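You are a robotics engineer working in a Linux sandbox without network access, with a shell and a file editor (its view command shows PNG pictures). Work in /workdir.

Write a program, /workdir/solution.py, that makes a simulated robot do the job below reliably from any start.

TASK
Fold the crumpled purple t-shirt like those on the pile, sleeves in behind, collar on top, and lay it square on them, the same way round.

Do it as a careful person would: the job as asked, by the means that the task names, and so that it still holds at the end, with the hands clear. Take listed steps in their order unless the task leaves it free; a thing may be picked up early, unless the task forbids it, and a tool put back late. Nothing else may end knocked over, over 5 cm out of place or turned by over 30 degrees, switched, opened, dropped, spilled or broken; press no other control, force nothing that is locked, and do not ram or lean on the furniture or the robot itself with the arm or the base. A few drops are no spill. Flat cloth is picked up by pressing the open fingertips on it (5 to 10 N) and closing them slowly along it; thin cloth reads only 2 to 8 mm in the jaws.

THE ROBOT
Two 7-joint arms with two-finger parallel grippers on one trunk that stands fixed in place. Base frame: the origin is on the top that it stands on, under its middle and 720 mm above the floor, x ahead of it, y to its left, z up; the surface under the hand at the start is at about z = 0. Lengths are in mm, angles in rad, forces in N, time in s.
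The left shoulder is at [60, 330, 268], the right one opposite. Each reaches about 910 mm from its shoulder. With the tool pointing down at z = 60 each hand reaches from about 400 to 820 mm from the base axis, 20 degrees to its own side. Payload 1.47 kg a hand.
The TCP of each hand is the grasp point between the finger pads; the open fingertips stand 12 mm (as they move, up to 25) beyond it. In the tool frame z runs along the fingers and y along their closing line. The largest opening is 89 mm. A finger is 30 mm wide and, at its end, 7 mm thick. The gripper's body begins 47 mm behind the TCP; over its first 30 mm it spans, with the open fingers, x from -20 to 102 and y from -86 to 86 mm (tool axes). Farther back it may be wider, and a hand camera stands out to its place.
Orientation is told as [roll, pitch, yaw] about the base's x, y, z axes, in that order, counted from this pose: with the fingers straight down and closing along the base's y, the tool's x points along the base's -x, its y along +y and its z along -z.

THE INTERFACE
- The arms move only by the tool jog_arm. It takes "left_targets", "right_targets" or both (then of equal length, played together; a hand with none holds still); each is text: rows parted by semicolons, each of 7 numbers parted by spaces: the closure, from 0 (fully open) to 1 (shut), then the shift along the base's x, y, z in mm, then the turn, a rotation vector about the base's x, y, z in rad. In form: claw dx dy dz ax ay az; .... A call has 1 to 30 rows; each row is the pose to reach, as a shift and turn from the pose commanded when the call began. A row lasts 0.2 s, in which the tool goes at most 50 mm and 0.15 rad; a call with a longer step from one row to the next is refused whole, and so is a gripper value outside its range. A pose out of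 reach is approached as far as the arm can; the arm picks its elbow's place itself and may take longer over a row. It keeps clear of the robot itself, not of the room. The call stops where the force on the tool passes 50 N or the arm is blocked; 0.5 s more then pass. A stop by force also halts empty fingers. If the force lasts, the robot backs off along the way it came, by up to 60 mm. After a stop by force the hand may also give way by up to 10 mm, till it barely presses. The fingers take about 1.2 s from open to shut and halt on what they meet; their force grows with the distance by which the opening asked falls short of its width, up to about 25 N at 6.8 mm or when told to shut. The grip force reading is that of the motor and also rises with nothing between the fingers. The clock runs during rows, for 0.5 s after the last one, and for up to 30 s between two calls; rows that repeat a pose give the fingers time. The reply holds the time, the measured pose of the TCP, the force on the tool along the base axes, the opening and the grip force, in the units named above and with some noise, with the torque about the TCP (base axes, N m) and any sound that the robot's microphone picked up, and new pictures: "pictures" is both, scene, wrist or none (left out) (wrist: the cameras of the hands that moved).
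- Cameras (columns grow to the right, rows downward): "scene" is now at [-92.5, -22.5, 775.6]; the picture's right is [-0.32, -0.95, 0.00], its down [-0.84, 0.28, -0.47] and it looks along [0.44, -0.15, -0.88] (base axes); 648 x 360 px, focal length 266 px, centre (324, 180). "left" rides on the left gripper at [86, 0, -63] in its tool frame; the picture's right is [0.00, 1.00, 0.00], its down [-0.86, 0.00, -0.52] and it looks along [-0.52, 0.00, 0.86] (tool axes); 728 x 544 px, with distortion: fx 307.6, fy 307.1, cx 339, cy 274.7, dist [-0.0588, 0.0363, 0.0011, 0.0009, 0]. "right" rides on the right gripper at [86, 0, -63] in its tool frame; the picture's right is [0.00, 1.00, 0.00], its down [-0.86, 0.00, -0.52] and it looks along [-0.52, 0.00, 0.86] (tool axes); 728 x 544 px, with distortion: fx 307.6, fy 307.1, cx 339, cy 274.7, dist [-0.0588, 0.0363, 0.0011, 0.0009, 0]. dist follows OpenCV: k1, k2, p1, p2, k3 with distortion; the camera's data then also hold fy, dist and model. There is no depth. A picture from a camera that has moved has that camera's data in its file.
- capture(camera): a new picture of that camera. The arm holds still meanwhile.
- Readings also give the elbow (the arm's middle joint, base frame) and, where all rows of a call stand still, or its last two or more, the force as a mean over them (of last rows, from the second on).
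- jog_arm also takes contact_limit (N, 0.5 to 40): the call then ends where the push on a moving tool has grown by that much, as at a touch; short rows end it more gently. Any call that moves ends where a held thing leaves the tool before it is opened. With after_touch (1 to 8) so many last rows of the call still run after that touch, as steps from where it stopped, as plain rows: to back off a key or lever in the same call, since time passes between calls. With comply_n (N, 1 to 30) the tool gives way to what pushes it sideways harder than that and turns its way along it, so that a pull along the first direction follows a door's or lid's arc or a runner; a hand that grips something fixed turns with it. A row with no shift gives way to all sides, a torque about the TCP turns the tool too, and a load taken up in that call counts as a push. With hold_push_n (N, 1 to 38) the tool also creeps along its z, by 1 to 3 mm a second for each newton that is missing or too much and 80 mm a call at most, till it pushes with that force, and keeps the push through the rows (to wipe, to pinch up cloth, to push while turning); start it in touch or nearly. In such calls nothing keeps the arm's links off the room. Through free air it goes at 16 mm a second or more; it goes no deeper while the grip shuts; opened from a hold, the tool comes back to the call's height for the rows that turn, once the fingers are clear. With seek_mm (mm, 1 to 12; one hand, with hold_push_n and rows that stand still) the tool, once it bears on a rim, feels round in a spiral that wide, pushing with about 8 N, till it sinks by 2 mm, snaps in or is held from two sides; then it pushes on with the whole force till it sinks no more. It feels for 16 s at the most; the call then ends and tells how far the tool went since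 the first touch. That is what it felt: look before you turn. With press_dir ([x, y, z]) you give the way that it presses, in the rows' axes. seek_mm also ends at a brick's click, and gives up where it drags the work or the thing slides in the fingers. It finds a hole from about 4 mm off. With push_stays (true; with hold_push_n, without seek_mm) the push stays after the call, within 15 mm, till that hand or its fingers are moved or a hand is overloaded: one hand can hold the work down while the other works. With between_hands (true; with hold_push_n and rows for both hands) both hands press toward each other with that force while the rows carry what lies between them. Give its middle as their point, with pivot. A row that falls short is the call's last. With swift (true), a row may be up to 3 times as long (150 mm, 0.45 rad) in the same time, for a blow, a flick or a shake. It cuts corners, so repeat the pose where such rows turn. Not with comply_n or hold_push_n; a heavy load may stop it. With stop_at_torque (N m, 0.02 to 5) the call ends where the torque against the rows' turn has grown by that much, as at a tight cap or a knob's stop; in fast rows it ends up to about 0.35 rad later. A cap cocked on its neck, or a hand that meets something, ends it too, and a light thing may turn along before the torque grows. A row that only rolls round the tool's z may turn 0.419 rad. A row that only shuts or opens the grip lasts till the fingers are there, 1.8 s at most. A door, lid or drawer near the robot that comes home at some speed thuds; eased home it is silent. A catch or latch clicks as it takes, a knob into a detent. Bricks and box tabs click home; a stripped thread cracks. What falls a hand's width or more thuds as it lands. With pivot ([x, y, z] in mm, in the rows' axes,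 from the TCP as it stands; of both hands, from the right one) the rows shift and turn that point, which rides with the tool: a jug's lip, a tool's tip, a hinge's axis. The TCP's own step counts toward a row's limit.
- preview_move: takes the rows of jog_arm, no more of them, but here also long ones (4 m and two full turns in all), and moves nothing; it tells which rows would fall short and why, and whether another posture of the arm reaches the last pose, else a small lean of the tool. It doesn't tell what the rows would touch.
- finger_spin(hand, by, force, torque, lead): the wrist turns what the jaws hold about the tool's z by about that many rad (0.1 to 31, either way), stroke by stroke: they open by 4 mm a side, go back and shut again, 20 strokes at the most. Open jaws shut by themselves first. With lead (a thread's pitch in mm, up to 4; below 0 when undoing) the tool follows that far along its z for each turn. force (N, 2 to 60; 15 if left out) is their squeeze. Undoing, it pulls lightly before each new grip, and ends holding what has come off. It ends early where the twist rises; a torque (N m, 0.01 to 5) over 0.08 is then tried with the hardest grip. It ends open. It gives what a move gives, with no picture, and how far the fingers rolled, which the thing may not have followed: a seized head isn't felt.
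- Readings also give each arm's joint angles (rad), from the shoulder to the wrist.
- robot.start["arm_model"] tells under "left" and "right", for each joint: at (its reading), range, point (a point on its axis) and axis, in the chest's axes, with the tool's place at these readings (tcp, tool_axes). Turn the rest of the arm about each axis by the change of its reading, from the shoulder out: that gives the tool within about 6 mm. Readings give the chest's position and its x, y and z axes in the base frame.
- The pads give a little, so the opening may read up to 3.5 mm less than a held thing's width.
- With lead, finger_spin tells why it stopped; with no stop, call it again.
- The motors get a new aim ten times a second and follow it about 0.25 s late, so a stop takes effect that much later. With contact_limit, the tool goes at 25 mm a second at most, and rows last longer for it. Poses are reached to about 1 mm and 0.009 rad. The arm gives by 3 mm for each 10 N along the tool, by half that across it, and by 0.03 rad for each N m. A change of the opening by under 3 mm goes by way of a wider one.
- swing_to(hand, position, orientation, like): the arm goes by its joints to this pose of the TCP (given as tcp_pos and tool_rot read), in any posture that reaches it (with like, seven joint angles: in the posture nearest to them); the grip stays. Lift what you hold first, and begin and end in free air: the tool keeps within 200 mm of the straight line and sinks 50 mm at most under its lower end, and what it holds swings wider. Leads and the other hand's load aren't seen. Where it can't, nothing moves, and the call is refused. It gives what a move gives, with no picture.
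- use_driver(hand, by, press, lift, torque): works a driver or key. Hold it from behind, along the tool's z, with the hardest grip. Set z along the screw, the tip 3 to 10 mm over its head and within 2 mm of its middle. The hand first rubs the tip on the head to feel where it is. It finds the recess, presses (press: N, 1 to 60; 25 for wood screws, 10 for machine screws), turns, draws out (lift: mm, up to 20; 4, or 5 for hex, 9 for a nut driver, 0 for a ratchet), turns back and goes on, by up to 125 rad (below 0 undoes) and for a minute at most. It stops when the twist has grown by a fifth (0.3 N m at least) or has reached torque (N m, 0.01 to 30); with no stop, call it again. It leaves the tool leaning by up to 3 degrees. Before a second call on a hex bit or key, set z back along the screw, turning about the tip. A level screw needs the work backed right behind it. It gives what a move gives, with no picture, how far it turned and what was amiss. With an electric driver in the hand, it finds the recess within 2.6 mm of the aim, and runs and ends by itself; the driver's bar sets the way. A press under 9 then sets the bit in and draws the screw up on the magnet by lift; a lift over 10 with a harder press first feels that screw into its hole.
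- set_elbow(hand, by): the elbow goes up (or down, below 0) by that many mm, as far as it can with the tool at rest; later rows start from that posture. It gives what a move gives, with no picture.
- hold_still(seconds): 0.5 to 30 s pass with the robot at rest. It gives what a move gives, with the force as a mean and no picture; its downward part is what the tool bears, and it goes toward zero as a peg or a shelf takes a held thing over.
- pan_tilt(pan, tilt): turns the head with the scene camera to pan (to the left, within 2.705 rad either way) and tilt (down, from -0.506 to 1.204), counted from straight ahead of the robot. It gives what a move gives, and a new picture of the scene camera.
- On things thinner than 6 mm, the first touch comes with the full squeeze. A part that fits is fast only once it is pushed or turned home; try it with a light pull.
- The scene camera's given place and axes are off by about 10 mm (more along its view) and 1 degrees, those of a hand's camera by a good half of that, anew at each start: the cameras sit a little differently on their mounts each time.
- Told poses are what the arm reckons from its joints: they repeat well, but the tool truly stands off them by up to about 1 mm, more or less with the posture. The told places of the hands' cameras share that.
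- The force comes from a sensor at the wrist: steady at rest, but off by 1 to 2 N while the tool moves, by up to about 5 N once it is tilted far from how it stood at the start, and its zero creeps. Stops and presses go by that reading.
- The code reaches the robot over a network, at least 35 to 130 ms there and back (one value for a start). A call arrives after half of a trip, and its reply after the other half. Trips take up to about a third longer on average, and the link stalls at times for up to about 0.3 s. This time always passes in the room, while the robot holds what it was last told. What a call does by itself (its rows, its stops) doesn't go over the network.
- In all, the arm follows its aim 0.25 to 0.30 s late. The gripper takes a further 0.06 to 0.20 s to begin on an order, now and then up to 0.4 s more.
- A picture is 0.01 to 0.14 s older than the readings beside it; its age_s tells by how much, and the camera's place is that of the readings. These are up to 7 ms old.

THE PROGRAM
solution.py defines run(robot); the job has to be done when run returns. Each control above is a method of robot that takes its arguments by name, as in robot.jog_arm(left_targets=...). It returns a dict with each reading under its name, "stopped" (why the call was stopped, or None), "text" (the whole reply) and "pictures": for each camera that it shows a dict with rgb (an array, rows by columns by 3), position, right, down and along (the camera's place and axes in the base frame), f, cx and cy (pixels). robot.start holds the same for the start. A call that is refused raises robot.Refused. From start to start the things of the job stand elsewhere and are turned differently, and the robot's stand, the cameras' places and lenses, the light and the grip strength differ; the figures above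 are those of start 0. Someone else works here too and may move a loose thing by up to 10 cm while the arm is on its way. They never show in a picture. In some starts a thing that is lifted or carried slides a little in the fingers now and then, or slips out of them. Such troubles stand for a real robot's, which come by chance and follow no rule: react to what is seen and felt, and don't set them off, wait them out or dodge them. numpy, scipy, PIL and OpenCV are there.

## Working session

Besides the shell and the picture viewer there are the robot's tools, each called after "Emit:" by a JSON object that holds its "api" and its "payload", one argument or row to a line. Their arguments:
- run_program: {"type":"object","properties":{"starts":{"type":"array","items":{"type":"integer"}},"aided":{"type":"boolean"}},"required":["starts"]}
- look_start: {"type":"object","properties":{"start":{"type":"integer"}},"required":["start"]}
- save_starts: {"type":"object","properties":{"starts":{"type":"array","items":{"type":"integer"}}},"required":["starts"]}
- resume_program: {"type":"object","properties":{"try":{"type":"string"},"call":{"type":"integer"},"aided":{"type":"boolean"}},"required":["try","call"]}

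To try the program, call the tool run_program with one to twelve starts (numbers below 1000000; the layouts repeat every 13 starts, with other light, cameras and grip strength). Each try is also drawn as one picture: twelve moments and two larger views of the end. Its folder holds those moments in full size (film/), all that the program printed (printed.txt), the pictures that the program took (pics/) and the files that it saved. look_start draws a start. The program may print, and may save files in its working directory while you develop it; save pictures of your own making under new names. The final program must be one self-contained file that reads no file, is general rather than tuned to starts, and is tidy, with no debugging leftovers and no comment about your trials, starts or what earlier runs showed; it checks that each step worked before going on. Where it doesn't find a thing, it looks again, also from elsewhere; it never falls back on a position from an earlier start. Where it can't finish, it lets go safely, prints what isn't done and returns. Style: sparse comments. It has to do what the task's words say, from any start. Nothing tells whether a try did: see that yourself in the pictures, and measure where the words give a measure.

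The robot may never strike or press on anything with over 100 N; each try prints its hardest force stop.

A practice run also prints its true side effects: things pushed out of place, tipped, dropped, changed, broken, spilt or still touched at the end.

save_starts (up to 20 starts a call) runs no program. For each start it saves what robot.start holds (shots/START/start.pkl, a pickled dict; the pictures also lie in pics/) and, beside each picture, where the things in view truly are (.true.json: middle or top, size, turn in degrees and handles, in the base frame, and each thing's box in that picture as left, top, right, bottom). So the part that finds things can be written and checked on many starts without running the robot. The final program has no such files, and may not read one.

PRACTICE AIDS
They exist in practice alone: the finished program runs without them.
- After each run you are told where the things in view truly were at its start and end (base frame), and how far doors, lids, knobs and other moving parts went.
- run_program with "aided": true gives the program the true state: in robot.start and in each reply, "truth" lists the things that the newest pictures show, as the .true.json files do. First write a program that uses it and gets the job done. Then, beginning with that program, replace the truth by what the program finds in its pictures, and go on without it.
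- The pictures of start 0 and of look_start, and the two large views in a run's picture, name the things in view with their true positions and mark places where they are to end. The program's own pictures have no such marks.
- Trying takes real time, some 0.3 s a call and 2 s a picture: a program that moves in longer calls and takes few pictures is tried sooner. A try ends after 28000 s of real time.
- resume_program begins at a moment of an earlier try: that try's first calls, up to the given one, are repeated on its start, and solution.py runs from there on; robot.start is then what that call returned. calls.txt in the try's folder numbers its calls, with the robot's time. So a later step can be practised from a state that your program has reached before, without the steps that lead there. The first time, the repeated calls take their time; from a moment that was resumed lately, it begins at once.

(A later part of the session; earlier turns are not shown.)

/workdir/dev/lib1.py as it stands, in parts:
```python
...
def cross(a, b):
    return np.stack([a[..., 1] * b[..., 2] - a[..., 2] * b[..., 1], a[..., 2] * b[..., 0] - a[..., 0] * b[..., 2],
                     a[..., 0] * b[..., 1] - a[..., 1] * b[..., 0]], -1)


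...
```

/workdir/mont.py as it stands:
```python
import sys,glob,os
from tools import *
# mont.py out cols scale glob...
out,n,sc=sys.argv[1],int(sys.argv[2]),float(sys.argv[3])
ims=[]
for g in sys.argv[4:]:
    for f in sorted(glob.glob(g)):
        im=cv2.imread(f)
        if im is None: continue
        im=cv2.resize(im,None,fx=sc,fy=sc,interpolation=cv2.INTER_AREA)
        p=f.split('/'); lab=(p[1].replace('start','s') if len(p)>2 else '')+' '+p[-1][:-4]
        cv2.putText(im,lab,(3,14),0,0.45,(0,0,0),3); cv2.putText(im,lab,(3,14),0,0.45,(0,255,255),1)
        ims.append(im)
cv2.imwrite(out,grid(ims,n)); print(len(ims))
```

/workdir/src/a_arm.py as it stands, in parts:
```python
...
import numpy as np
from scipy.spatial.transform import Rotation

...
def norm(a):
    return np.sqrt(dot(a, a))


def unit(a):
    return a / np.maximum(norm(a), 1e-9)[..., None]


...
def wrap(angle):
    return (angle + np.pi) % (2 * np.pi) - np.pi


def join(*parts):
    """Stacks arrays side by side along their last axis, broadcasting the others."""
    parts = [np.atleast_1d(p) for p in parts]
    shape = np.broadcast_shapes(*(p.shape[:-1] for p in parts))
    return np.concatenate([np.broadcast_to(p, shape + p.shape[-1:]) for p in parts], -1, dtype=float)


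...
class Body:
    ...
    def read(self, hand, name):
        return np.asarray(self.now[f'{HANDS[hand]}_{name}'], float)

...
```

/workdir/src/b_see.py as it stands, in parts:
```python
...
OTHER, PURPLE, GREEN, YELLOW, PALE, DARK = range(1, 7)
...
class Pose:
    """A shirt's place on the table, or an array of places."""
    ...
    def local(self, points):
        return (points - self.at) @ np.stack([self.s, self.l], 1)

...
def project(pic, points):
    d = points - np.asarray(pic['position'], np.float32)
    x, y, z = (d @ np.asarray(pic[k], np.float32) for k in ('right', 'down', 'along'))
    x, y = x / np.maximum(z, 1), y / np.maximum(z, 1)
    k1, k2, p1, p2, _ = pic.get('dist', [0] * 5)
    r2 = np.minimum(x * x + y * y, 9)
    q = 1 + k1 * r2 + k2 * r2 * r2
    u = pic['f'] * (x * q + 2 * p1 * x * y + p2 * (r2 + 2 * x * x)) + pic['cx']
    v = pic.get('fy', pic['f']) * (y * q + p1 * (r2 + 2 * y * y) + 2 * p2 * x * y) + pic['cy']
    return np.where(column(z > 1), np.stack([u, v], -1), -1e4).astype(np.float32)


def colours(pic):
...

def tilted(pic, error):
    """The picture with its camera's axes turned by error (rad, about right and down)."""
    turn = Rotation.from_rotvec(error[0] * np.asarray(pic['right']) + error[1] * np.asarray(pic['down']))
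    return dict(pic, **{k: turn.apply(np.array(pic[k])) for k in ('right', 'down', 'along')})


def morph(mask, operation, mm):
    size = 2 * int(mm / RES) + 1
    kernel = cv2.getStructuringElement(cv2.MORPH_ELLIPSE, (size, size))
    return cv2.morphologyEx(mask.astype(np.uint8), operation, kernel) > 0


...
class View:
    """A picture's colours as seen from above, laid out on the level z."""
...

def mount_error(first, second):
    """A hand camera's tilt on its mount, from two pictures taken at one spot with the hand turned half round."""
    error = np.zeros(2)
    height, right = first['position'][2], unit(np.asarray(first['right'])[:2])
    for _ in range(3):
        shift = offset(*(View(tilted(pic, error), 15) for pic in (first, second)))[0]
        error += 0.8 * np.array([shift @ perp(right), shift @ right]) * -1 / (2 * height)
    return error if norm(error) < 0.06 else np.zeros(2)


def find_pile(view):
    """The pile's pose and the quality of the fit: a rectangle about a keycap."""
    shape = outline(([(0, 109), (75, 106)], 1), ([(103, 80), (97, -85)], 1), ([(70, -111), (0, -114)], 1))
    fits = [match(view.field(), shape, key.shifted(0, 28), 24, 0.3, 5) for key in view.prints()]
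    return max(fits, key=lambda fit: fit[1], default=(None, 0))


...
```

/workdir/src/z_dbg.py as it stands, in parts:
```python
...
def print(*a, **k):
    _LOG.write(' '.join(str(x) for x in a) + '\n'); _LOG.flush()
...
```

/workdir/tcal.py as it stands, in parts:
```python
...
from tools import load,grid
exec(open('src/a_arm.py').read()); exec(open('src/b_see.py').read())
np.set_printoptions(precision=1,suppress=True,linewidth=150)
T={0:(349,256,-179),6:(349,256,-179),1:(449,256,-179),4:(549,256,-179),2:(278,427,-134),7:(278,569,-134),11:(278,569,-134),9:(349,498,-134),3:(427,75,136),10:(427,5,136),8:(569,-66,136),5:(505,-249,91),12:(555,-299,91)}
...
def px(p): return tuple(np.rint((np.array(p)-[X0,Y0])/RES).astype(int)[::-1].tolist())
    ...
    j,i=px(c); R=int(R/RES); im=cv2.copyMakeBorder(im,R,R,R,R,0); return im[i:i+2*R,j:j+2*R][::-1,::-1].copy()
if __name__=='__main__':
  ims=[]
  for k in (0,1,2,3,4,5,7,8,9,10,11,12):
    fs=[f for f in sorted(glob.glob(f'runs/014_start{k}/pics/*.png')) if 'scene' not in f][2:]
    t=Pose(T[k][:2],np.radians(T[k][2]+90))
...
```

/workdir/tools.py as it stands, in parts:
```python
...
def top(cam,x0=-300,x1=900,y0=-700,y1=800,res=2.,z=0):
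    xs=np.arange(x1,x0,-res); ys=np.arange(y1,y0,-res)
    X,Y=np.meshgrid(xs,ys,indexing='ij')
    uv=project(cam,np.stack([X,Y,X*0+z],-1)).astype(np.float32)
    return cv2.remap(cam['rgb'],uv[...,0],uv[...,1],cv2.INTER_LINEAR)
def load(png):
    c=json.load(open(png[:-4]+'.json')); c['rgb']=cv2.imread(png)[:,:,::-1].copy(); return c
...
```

```bash
cd /workdir && cat > tcal3.py <<'EOF'
from tcal import *
from scipy.optimize import least_squares
def frame(p): return np.array([p['right'],p['down'],p['along']]).T
def corrected(pic,e):
    R=frame(pic); r,d,a=(R@Rotation.from_rotvec(e[:3]).as_matrix()).T
    return dict(pic,right=r,down=d,along=a,position=pic['position']+R@e[3:6],f=pic['f']*(1+e[6]),fy=pic['fy']*(1+e[6]))
def rays(pic,px):
    K=np.array([[pic['f'],0,pic['cx']],[0,pic['fy'],pic['cy']],[0,0,1]])
    return unit(join(cv2.undistortPoints(px[:,None],K,np.array(pic['dist'],float))[:,0],1)@frame(pic).T)
def misfit(a,b,pa,pb):
    u,v,w=rays(a,pa),rays(b,pb),np.subtract(a['position'],b['position'])
    return np.cross(u,v)@w/np.hypot(norm(np.cross(u,w)),norm(np.cross(v,w)))
def calibrate(pics):
    sift=cv2.SIFT_create(1500,contrastThreshold=0.015)
    F=[sift.detectAndCompute(cv2.cvtColor(p['rgb'],cv2.COLOR_RGB2GRAY),None) for p in pics]
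    pairs=[]
    for i,j in itertools.combinations(range(len(pics)),2):
        m=[a for a,b in cv2.BFMatcher().knnMatch(F[i][1],F[j][1],k=2) if a.distance<0.72*b.distance]
        if len(m)<8: continue
        pa=np.array([F[i][0][a.queryIdx].pt for a in m]); pb=np.array([F[j][0][a.trainIdx].pt for a in m])
        ok=(norm(pa-pb)>8)&(np.abs(misfit(pics[i],pics[j],pa,pb))<0.1)
        if ok.sum()>8: pairs.append((i,j,pa[ok][:150],pb[ok][:150]))
    S=np.array([.012,.012,.012,5,5,10,.02])
    def res(x):
        c=[corrected(p,x*S) for p in pics]
        return np.concatenate([misfit(c[i],c[j],a,b)/0.003 for i,j,a,b in pairs]+[x])
    x=np.zeros(7)
    for sc in (5,1): r=least_squares(res,x,loss='cauchy',f_scale=sc); x=r.x
    sd=np.sqrt(np.diag(np.linalg.inv(r.jac.T@r.jac)))*S*[57,57,57,1,1,1,100]
    return x*S,[len(p[2]) for p in pairs],np.median(np.abs(r.fun)),sd
if __name__=='__main__':
  for k in (0,1,2,3,4,5,7,8,9,10,11,12):
    fs=[f for f in sorted(glob.glob(f'runs/014_start{k}/pics/*.png')) if 'scene' not in f]
    hand='left' if 'left' in fs[6] else 'right'
    pics=[load(f) for f in fs if hand in f]; t0=time.time()
    e,n,med,sd=calibrate(pics)
    t=Pose(T[k][:2],np.radians(T[k][2]+90)); out=[]
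    for f in fs[6:8]:
        v=View(corrected(load(f),e),35); P,sc=find_pile(v); out+=[t.local(P.at),round(np.degrees(wrap(P.angle-t.angle)),1),round(sc,2)]
    print(k,np.degrees(e[:3]),e[3:6],round(e[6]*100,1),n,round(med,2),sd,'|',*out,round(time.time()-t0,1))
EOF
python tcal3.py
```

```text
0 [-0.2  0.2  0.2] [-1.1  3.5 -4.9] 0.1 [10, 35, 43, 55, 140, 56, 54, 137, 76, 79] 0.16 [0.  0.  0.1 0.2 0.6 1.5 0.2] | [1.  0.8] -0.6 0.86 [1.5 1.4] -0.1 0.86 0.7
1 [ 0.1 -0.  -0.1] [-1.9 -3.8 -2.8] -0.3 [11, 26, 29, 21, 85, 87, 24, 143, 45, 57] 0.25 [0.1 0.  0.1 0.2 0.8 1.6 0.3] | [ 0.3 -0.2] -0.6 0.83 [ 0.3 -0.5] -1.3 0.84 0.9
2 [-0.1  0.  -0.1] [ 0.  -4.  13.9] 0.2 [24, 36, 104, 102, 15, 150, 37, 98, 108, 82, 135, 150, 125, 40, 76] 0.16 [0.  0.  0.  0.  0.3 1.1 0.2] | [0.4 0.8] 0.4 0.87 [-0.4  3.3] -0.5 0.86 1.4
3 [-0.3 -0.1  0.4] [-0.3  0.8 -1.9] -0.8 [15, 27, 60, 67, 12, 75, 40, 117] 0.39 [0.1 0.  0.1 0.  0.6 1.9 0.3] | [ 0.4 -0.4] -1.0 0.83 [-1.   0.5] -0.9 0.85 0.9
4 [ 1.3  0.1 -1.1] [ 0.3 -0.6 27.4] -0.4 [12, 12, 14, 150, 121, 9, 150, 50, 117] 0.43 [0.1 0.1 0.1 0.4 1.6 4.3 0.4] | [1.3 1.8] 4.3 0.53 [-0.9 -1.5] -3.5 0.52 1.0
5 [-0.1 -0.1 -0.2] [ 4.3  3.8 13.2] 0.1 [60, 105, 53, 100, 47, 150, 150, 68, 39, 150, 150, 99, 150, 76, 35] 0.14 [0.  0.  0.  0.3 0.5 1.2 0.1] | [0.7 1.7] -0.4 0.83 [-0.1 -0. ] -1.7 0.83 1.0
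7 [-0.9  0.5  0.3] [-1.5  0.9 18.2] 0.2 [31, 22, 82, 150, 14, 150, 44, 29, 133, 54, 33, 150, 150, 46, 40] 0.16 [0.  0.  0.  0.2 0.4 1.1 0.2] | [0.8 2. ] -1.2 0.87 [1.2 2.1] -1.3 0.86 1.0
8 [ 0.1 -0.5 -0.2] [ 2.9 -2.9  4.6] 0.1 [63, 65, 25, 75, 85, 150, 56, 61, 126, 70, 142, 150, 44, 150] 0.14 [0.  0.  0.  0.2 0.4 1.  0.1] | [0.6 0. ] -1.1 0.86 [ 1.6 -0.5] -1.9 0.86 1.0
9 [-0.  -0.1 -0.3] [ 0.1  1.4 -4.7] 1.4 [36, 24, 37, 58, 12, 150, 150, 72, 87, 150, 75, 150, 131, 125, 22] 0.21 [0.  0.  0.  0.  0.4 1.4 0.3] | [0.1 1.2] -0.1 0.86 [ 0.4 -0.1] -0.6 0.85 1.2
10 [ 0.5 -0.1  0.1] [ -0.7   2.5 -11.9] 0.4 [22, 39, 59, 92, 31, 106, 42, 122] 0.29 [0.  0.  0.1 0.3 0.7 2.3 0.3] | [-0.  -0.6] -0.5 0.8 [-1.   1.4] -1.6 0.8 0.8
11 [-0.3  0.3 -0.3] [-3.3 -3.5 -4.5] 0.4 [24, 22, 104, 150, 17, 123, 45, 29, 135, 50, 45, 150, 150, 36, 25] 0.26 [0.  0.  0.1 0.2 0.5 0.9 0.2] | [0.1 1.8] -1.7 0.85 [2.2 0.8] -1.9 0.84 1.0
12 [-0.4  0.6  0.2] [  1.5   0.1 -12.1] 0.0 [59, 89, 49, 82, 61, 150, 150, 61, 69, 150, 150, 117, 136, 85, 150] 0.23 [0.  0.  0.  0.2 0.6 1.2 0.1] | [ 2.2 -1. ] -0.7 0.85 [ 2.6 -0.1] -0.9 0.85 1.0
```

```bash
cd /workdir && sed -i 's/S=np.array(\[.012,.012,.012,5,5,10,.02\])/S=np.array([.01,.01,.01,4,4,10,.0001])/; s/for sc in (5,1): r=least_squares(res,x,loss=.cauchy.,f_scale=sc)/for sc in (4,1.5,0.5): r=least_squares(res,x,loss="cauchy",f_scale=sc)/' tcal3.py && python tcal3.py; python mont.py v/a.png 4 0.6 'runs/014_start4/pics/*left.png' 'runs/014_start4/pics/*right.png'
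```

```text
0 [-0.2  0.2  0.2] [-1.1  3.4 -4.7] 0.0 [10, 35, 43, 55, 140, 56, 54, 137, 76, 79] 0.16 [0.  0.  0.1 0.2 0.5 1.2 0. ] | [1.1 1. ] -1.4 0.86 [1.5 1.4] -1.5 0.86 0.7
1 [ 0.2 -0.  -0.1] [-1.8 -3.4 -3.6] -0.0 [11, 26, 29, 21, 85, 87, 24, 143, 45, 57] 0.26 [0.1 0.1 0.1 0.2 0.8 1.5 0. ] | [ 0.3 -0.2] -0.6 0.83 [ 0.2 -0.6] -1.3 0.83 0.8
2 [-0.1  0.  -0.1] [ 0.  -4.3 15.1] 0.0 [24, 36, 104, 102, 15, 150, 37, 98, 108, 82, 135, 150, 125, 40, 76] 0.16 [0.  0.  0.  0.  0.3 0.9 0. ] | [0.1 0.8] 0.1 0.87 [-0.3  3.4] -0.4 0.87 1.2
3 [-0.2 -0.1  0.4] [-0.4  1.7 -4.8] -0.0 [15, 27, 60, 67, 12, 75, 40, 117] 0.4 [0.  0.  0.1 0.1 0.6 2.1 0. ] | [-1.1  0.7] -1.2 0.83 [-0.7  0.5] -1.1 0.83 0.9
4 [ 1.5  0.  -1.3] [ 0.8 -0.7 30.8] -0.0 [12, 12, 14, 150, 121, 9, 150, 50, 117] 0.38 [0.1 0.1 0.1 0.5 1.6 4.3 0. ] | [-6.2 -5.5] -2.6 0.46 [-6.8 -6.8] -0.2 0.46 1.2
5 [-0.1 -0.1 -0.2] [ 4.4  3.5 14. ] 0.0 [60, 105, 53, 100, 47, 150, 150, 68, 39, 150, 150, 99, 150, 76, 35] 0.14 [0.  0.  0.  0.3 0.6 1.1 0. ] | [0.8 1.7] -0.7 0.84 [0.2 0.1] -2.0 0.83 1.0
7 [-0.9  0.6  0.3] [-1.6  0.8 19.1] 0.0 [31, 22, 82, 150, 14, 150, 44, 29, 133, 54, 33, 150, 150, 46, 40] 0.16 [0.  0.  0.  0.2 0.4 0.7 0. ] | [0.8 1.9] -1.9 0.87 [1.2 2.2] -1.3 0.86 1.0
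8 [ 0.1 -0.5 -0.2] [ 2.9 -3.1  5.1] 0.0 [63, 65, 25, 75, 85, 150, 56, 61, 126, 70, 142, 150, 44, 150] 0.14 [0.  0.  0.  0.2 0.3 0.9 0. ] | [0.6 0.2] -1.3 0.87 [0.4 0.9] -0.6 0.87 1.1
9 [-0.2 -0.  -0.3] [ 0.1 -0.1  0.5] 0.0 [36, 24, 37, 58, 12, 150, 150, 72, 87, 150, 75, 150, 131, 125, 22] 0.19 [0.  0.  0.  0.  0.3 1.1 0. ] | [0.2 1.2] -2.4 0.87 [1.6 1.4] -1.8 0.87 1.3
10 [ 0.5 -0.1  0.1] [-0.6  1.7 -9. ] 0.0 [22, 39, 59, 92, 31, 106, 42, 122] 0.27 [0.  0.  0.1 0.3 0.7 2.3 0. ] | [-1.3  1.1] -1.3 0.83 [0.2 2.9] -2.0 0.82 0.8
11 [-0.3  0.3 -0.3] [-3.6 -3.4 -3.1] 0.0 [24, 22, 104, 150, 17, 123, 45, 29, 135, 50, 45, 150, 150, 36, 25] 0.26 [0.1 0.  0.1 0.3 0.5 0.6 0. ] | [0.2 1.8] -1.7 0.86 [1.  2.3] -2.1 0.85 1.0
12 [-0.4  0.6  0.2] [  1.5  -0.  -11.9] 0.0 [59, 89, 49, 82, 61, 150, 150, 61, 69, 150, 150, 117, 136, 85, 150] 0.22 [0.  0.  0.  0.3 0.7 1.2 0. ] | [ 2.2 -1. ] -0.7 0.85 [ 2.9 -0.1] -0.3 0.85 1.1
9
```

View /workdir/v/a.png

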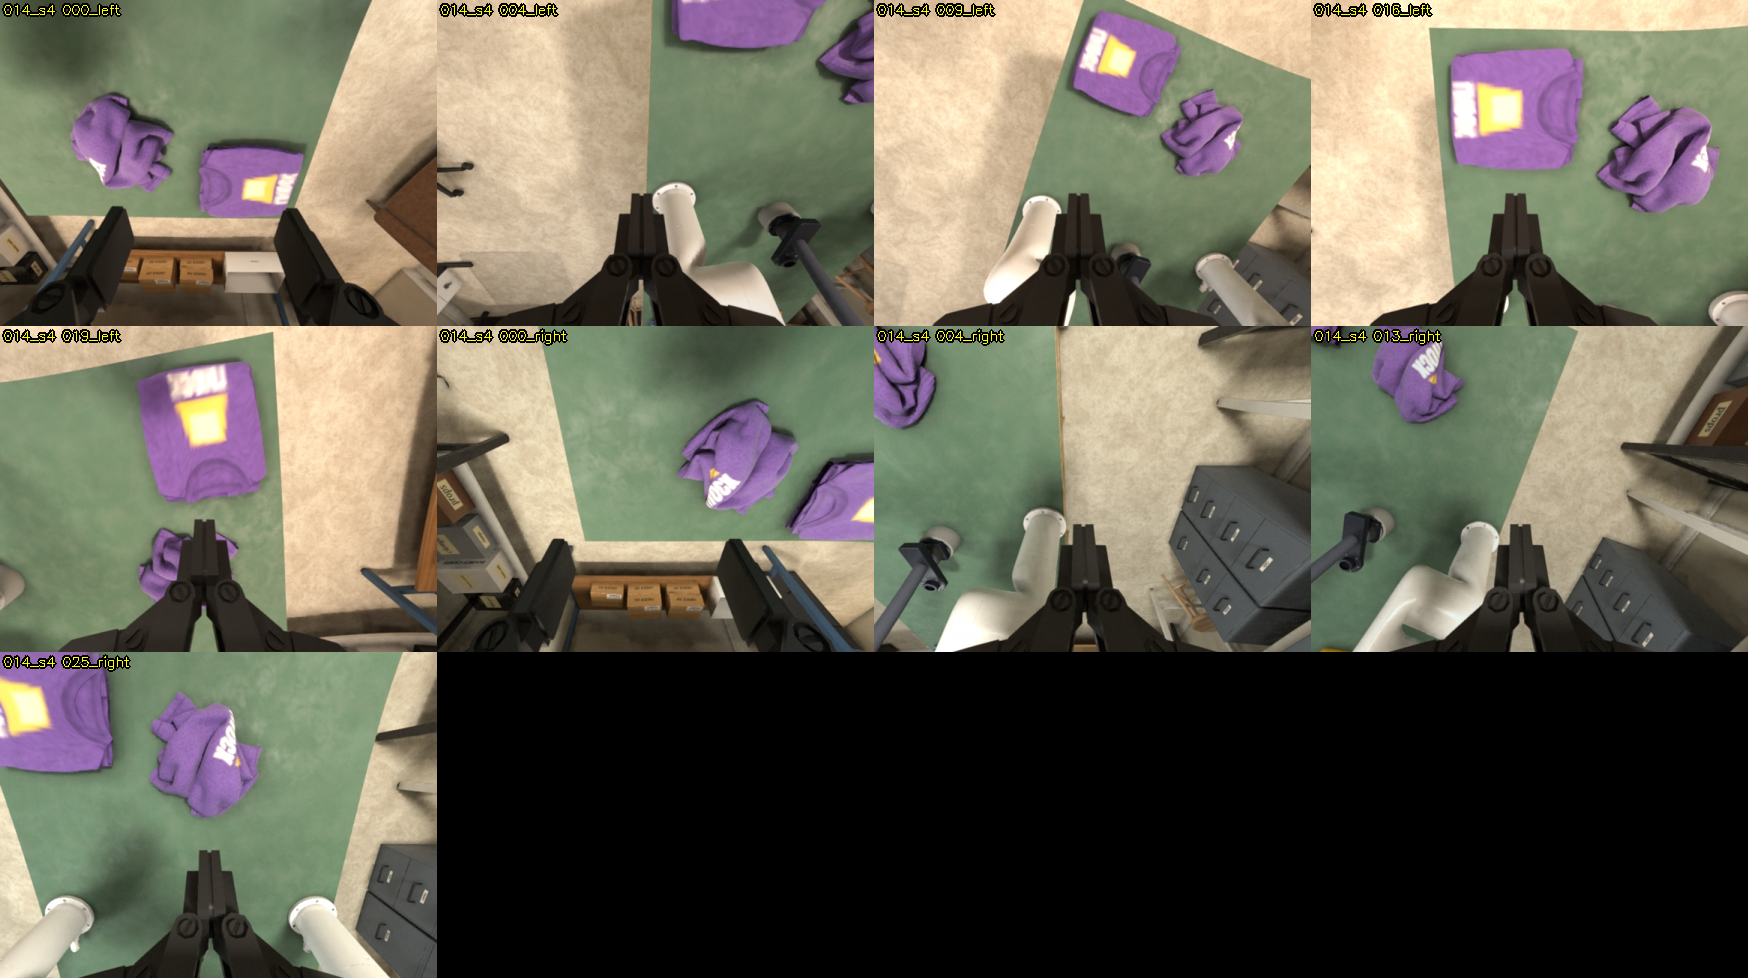

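```bash
cd /workdir && python - <<'EOF'
s=open('src/b_see.py').read()
a=s.index("def tilted("); b=s.index("def morph(")
s=s[:a]+'''def remounted(pic, error):
    """The picture with its camera turned (rad) and shifted (mm) along its own axes."""
    axes = np.array([pic['right'], pic['down'], pic['along']]).T
    right, down, along = (axes @ Rotation.from_rotvec(error[:3]).as_matrix()).T
    return dict(pic, right=right, down=down, along=along, position=pic['position'] + axes @ error[3:])


def features(pic):
    """Distinct spots of a picture: rays in the camera's axes, descriptors, and whether each is on the table top."""
    spots, descriptors = cv2.SIFT_create(2000, contrastThreshold=0.01).detectAndCompute(
        cv2.cvtColor(pic['rgb'], cv2.COLOR_RGB2GRAY), None)
    pixels = np.array([spot.pt for spot in spots])
    lens = np.array([[pic['f'], 0, pic['cx']], [0, pic['fy'], pic['cy']], [0, 0, 1]])
    rays = unit(join(cv2.undistortPoints(pixels[:, None], lens, np.array(pic['dist'], float))[:, 0], 1))
    green = cv2.erode((colours(pic) == GREEN).astype(np.uint8), np.ones((21, 21)))
    return rays, descriptors, green[tuple(pixels.astype(int).T[::-1])] > 0


def misfit(pics, rays, on_table):
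    """The angles by which the rays of matched spots in two pictures fail to meet."""
    u, v = (r @ [p['right'], p['down'], p['along']] for p, r in zip(pics, rays))
    a, b = (np.asarray(p['position']) for p in pics)
    skew = np.cross(u, v) @ (a - b) / np.hypot(norm(np.cross(u, a - b)), norm(np.cross(v, a - b)))
    apart = unit(a - u[on_table] * a[2] / u[on_table, 2:] - b) - v[on_table]
    return np.r_[skew, apart.ravel() / 1.4]


def mount_errors(shots):
    """How each hand camera really sits on its mount, from (hand, picture) pairs of a still scene."""
    found, pairs = [features(pic) for _, pic in shots], []
    for i, j in itertools.combinations(range(len(shots)), 2):
        (rays_i, marks_i, green_i), (rays_j, marks_j, green_j) = found[i], found[j]
        m, n = np.array([(a.queryIdx, a.trainIdx) for a, b in cv2.BFMatcher().knnMatch(marks_i, marks_j, k=2)
                         if a.distance < 0.7 * b.distance], int).reshape(-1, 2).T
        skew = misfit((shots[i][1], shots[j][1]), (rays_i[m], rays_j[n]), np.zeros(len(m), bool))
        good = np.flatnonzero((np.abs(skew) < 0.08) & (norm(rays_i[m] - rays_j[n]) > 0.05))
        m, n = (k[good[::len(good) // 80 + 1]] for k in (m, n))
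        if len(m) > 10:
            pairs.append((i, j, (rays_i[m], rays_j[n]), green_i[m] & green_j[n]))
    usual = np.array([0.01, 0.01, 0.01, 4, 4, 10])

    def residuals(x, noise):
        pics = [remounted(pic, x.reshape(2, 6)[hand] * usual) for hand, pic in shots]
        r = np.concatenate([[0]] + [misfit((pics[i], pics[j]), *rest) for i, j, *rest in pairs]) / noise
        return np.r_[np.sign(r) * np.sqrt(np.log1p(r * r)), x]

    x = np.zeros(12)
    for noise in (0.012, 0.005, 0.002):
        x = least_squares(residuals, x, args=(noise,), max_nfev=15).x
    print('pairs', len(pairs), sum(len(p[3]) for p in pairs), sum(p[3].sum() for p in pairs), np.median(np.abs(residuals(x, 0.002))))
    return x.reshape(2, 6) * usual


'''+s[b:]
a=s.index("def mount_error("); b=s.index("def find_pile(")
s=s[:a]+s[b:]
open('src/b_see.py','w').write(s)
s=open('src/a_arm.py').read()
s=s.replace("from scipy.spatial","from scipy.optimize import least_squares\nfrom scipy.spatial")
open('src/a_arm.py','w').write(s)
EOF
cat > tcal3.py <<'EOF'
from tcal import *
for k in (0,1,2,3,4,5,7,8,9,10,11,12):
    fs=[f for f in sorted(glob.glob(f'runs/014_start{k}/pics/*.png')) if 'scene' not in f]
    shots=[(int('right' in f),load(f)) for f in fs]; t0=time.time()
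    E=mount_errors(shots); h=shots[6][0]; e=E[h]
    t=Pose(T[k][:2],np.radians(T[k][2]+90)); out=[]
    for f in fs[6:8]:
        v=View(remounted(load(f),e),35); P,sc=find_pile(v); out+=[t.local(P.at),round(np.degrees(wrap(P.angle-t.angle)),1),round(sc,2)]
    print(k,np.degrees(e[:3]),e[3:6],np.degrees(E[1-h][:3]),E[1-h][3:],'|',*out,round(time.time()-t0,1))
EOF
python tcal3.py
```

```text
pairs 27 1361 8 0.30516514062760747
0 [-0.2  0.2  0.5] [-0.9  2.8 -4.5] [0.5 0.  0.3] [ -3.9   0.6 -16.7] | [0.3 0.6] -2.1 0.86 [2.2 1.6] -1.6 0.86 2.7
pairs 20 731 5 0.39766679956178635
1 [0.3 0.  0.1] [-2.2 -1.3 -5.1] [ 0.3  0.1 -0.2] [ 2.  -0.1 -7.5] | [0.5 0.1] -1.0 0.8 [ 0.6 -0. ] -2.6 0.81 2.6
pairs 20 1016 9 0.23042709547148071
2 [-0.1  0.  -0.1] [-0.  -4.2 14.6] [-0.4 -0.1 -0.6] [ 4.2 -1.5  2.2] | [0.2 1. ] -0.8 0.87 [-0.2  3.3] 0.2 0.87 2.4
pairs 26 944 2 0.3816001213200895
3 [-0.4  0.1  0.4] [-2.1  0.5 -6.3] [0.4 0.4 0. ] [1.4 4.1 4. ] | [ 0.8 -1.4] -0.5 0.8 [ 0.9 -0.9] -2.2 0.81 2.7
pairs 22 883 8 0.49071713069302936
4 [ 0.1  0.1 -0.5] [-1.6 -0.1 -3.9] [-0.4 -0.1  0.1] [-3.7 -3.5 -1.6] | [0.6 0.9] -0.6 0.82 [1.3 0.6] -1.2 0.83 3.0
pairs 24 1174 5 0.18606791093226127
5 [-0.1 -0.1 -0.2] [ 4.5  3.2 14.5] [ 0.1 -0.2 -0.1] [-0.3  2.4 -4. ] | [0.9 1.6] -0.9 0.84 [0.8 0.2] -1.8 0.84 2.3
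pairs 19 940 5 0.21888095214833064
7 [-0.9  0.6  0.3] [-1.7  0.6 19.5] [-0.2  0.   0.1] [ 1.6 -2.1 11.4] | [0.8 1.9] -1.9 0.87 [1.3 2.1] 0.2 0.86 2.3
pairs 24 1211 0 0.17539264731482268
8 [ 0.1 -0.5 -0.2] [ 3.3 -2.2  4.5] [-0.1 -0.1  0.3] [-6.2 -5.2 -7.1] | [-0.6  1.7] -1.0 0.85 [-0.3  0.9] -1.9 0.86 2.5
pairs 18 927 1 0.34614010344297824
9 [-0.2 -0.  -0.2] [ 0.1 -0.4  1.3] [-0.7  0.   0.4] [ 4.1 -0.6  0.4] | [0.1 1.6] -0.9 0.88 [1.5 1.5] -1.9 0.87 2.6
pairs 26 1069 0 0.4718231574699884
10 [ 0.4 -0.1  0. ] [ -0.6   2.6 -10.8] [ 0.2 -0.   0.2] [ 3.7  4.1 -3.4] | [0.4 2.3] -0.7 0.81 [0.1 0.6] -2.2 0.8 3.1
pairs 21 864 12 0.37187613651266416
11 [-0.2  0.3 -0.3] [-3.7 -3.3 -3.2] [ 0.5 -0.4 -0.1] [-1.5 -3.2 -1.4] | [0.1 1.8] -1.5 0.84 [1.  2.3] -2.1 0.85 2.9
pairs 21 1064 7 0.2815499764894501
12 [-0.4  0.7  0.2] [  1.3   0.6 -12.7] [-0.1  0.2 -0.3] [ 1.3  1.8 -0.5] | [2.3 1.3] -0.6 0.85 [2.8 0.2] -1.4 0.84 2.4
```

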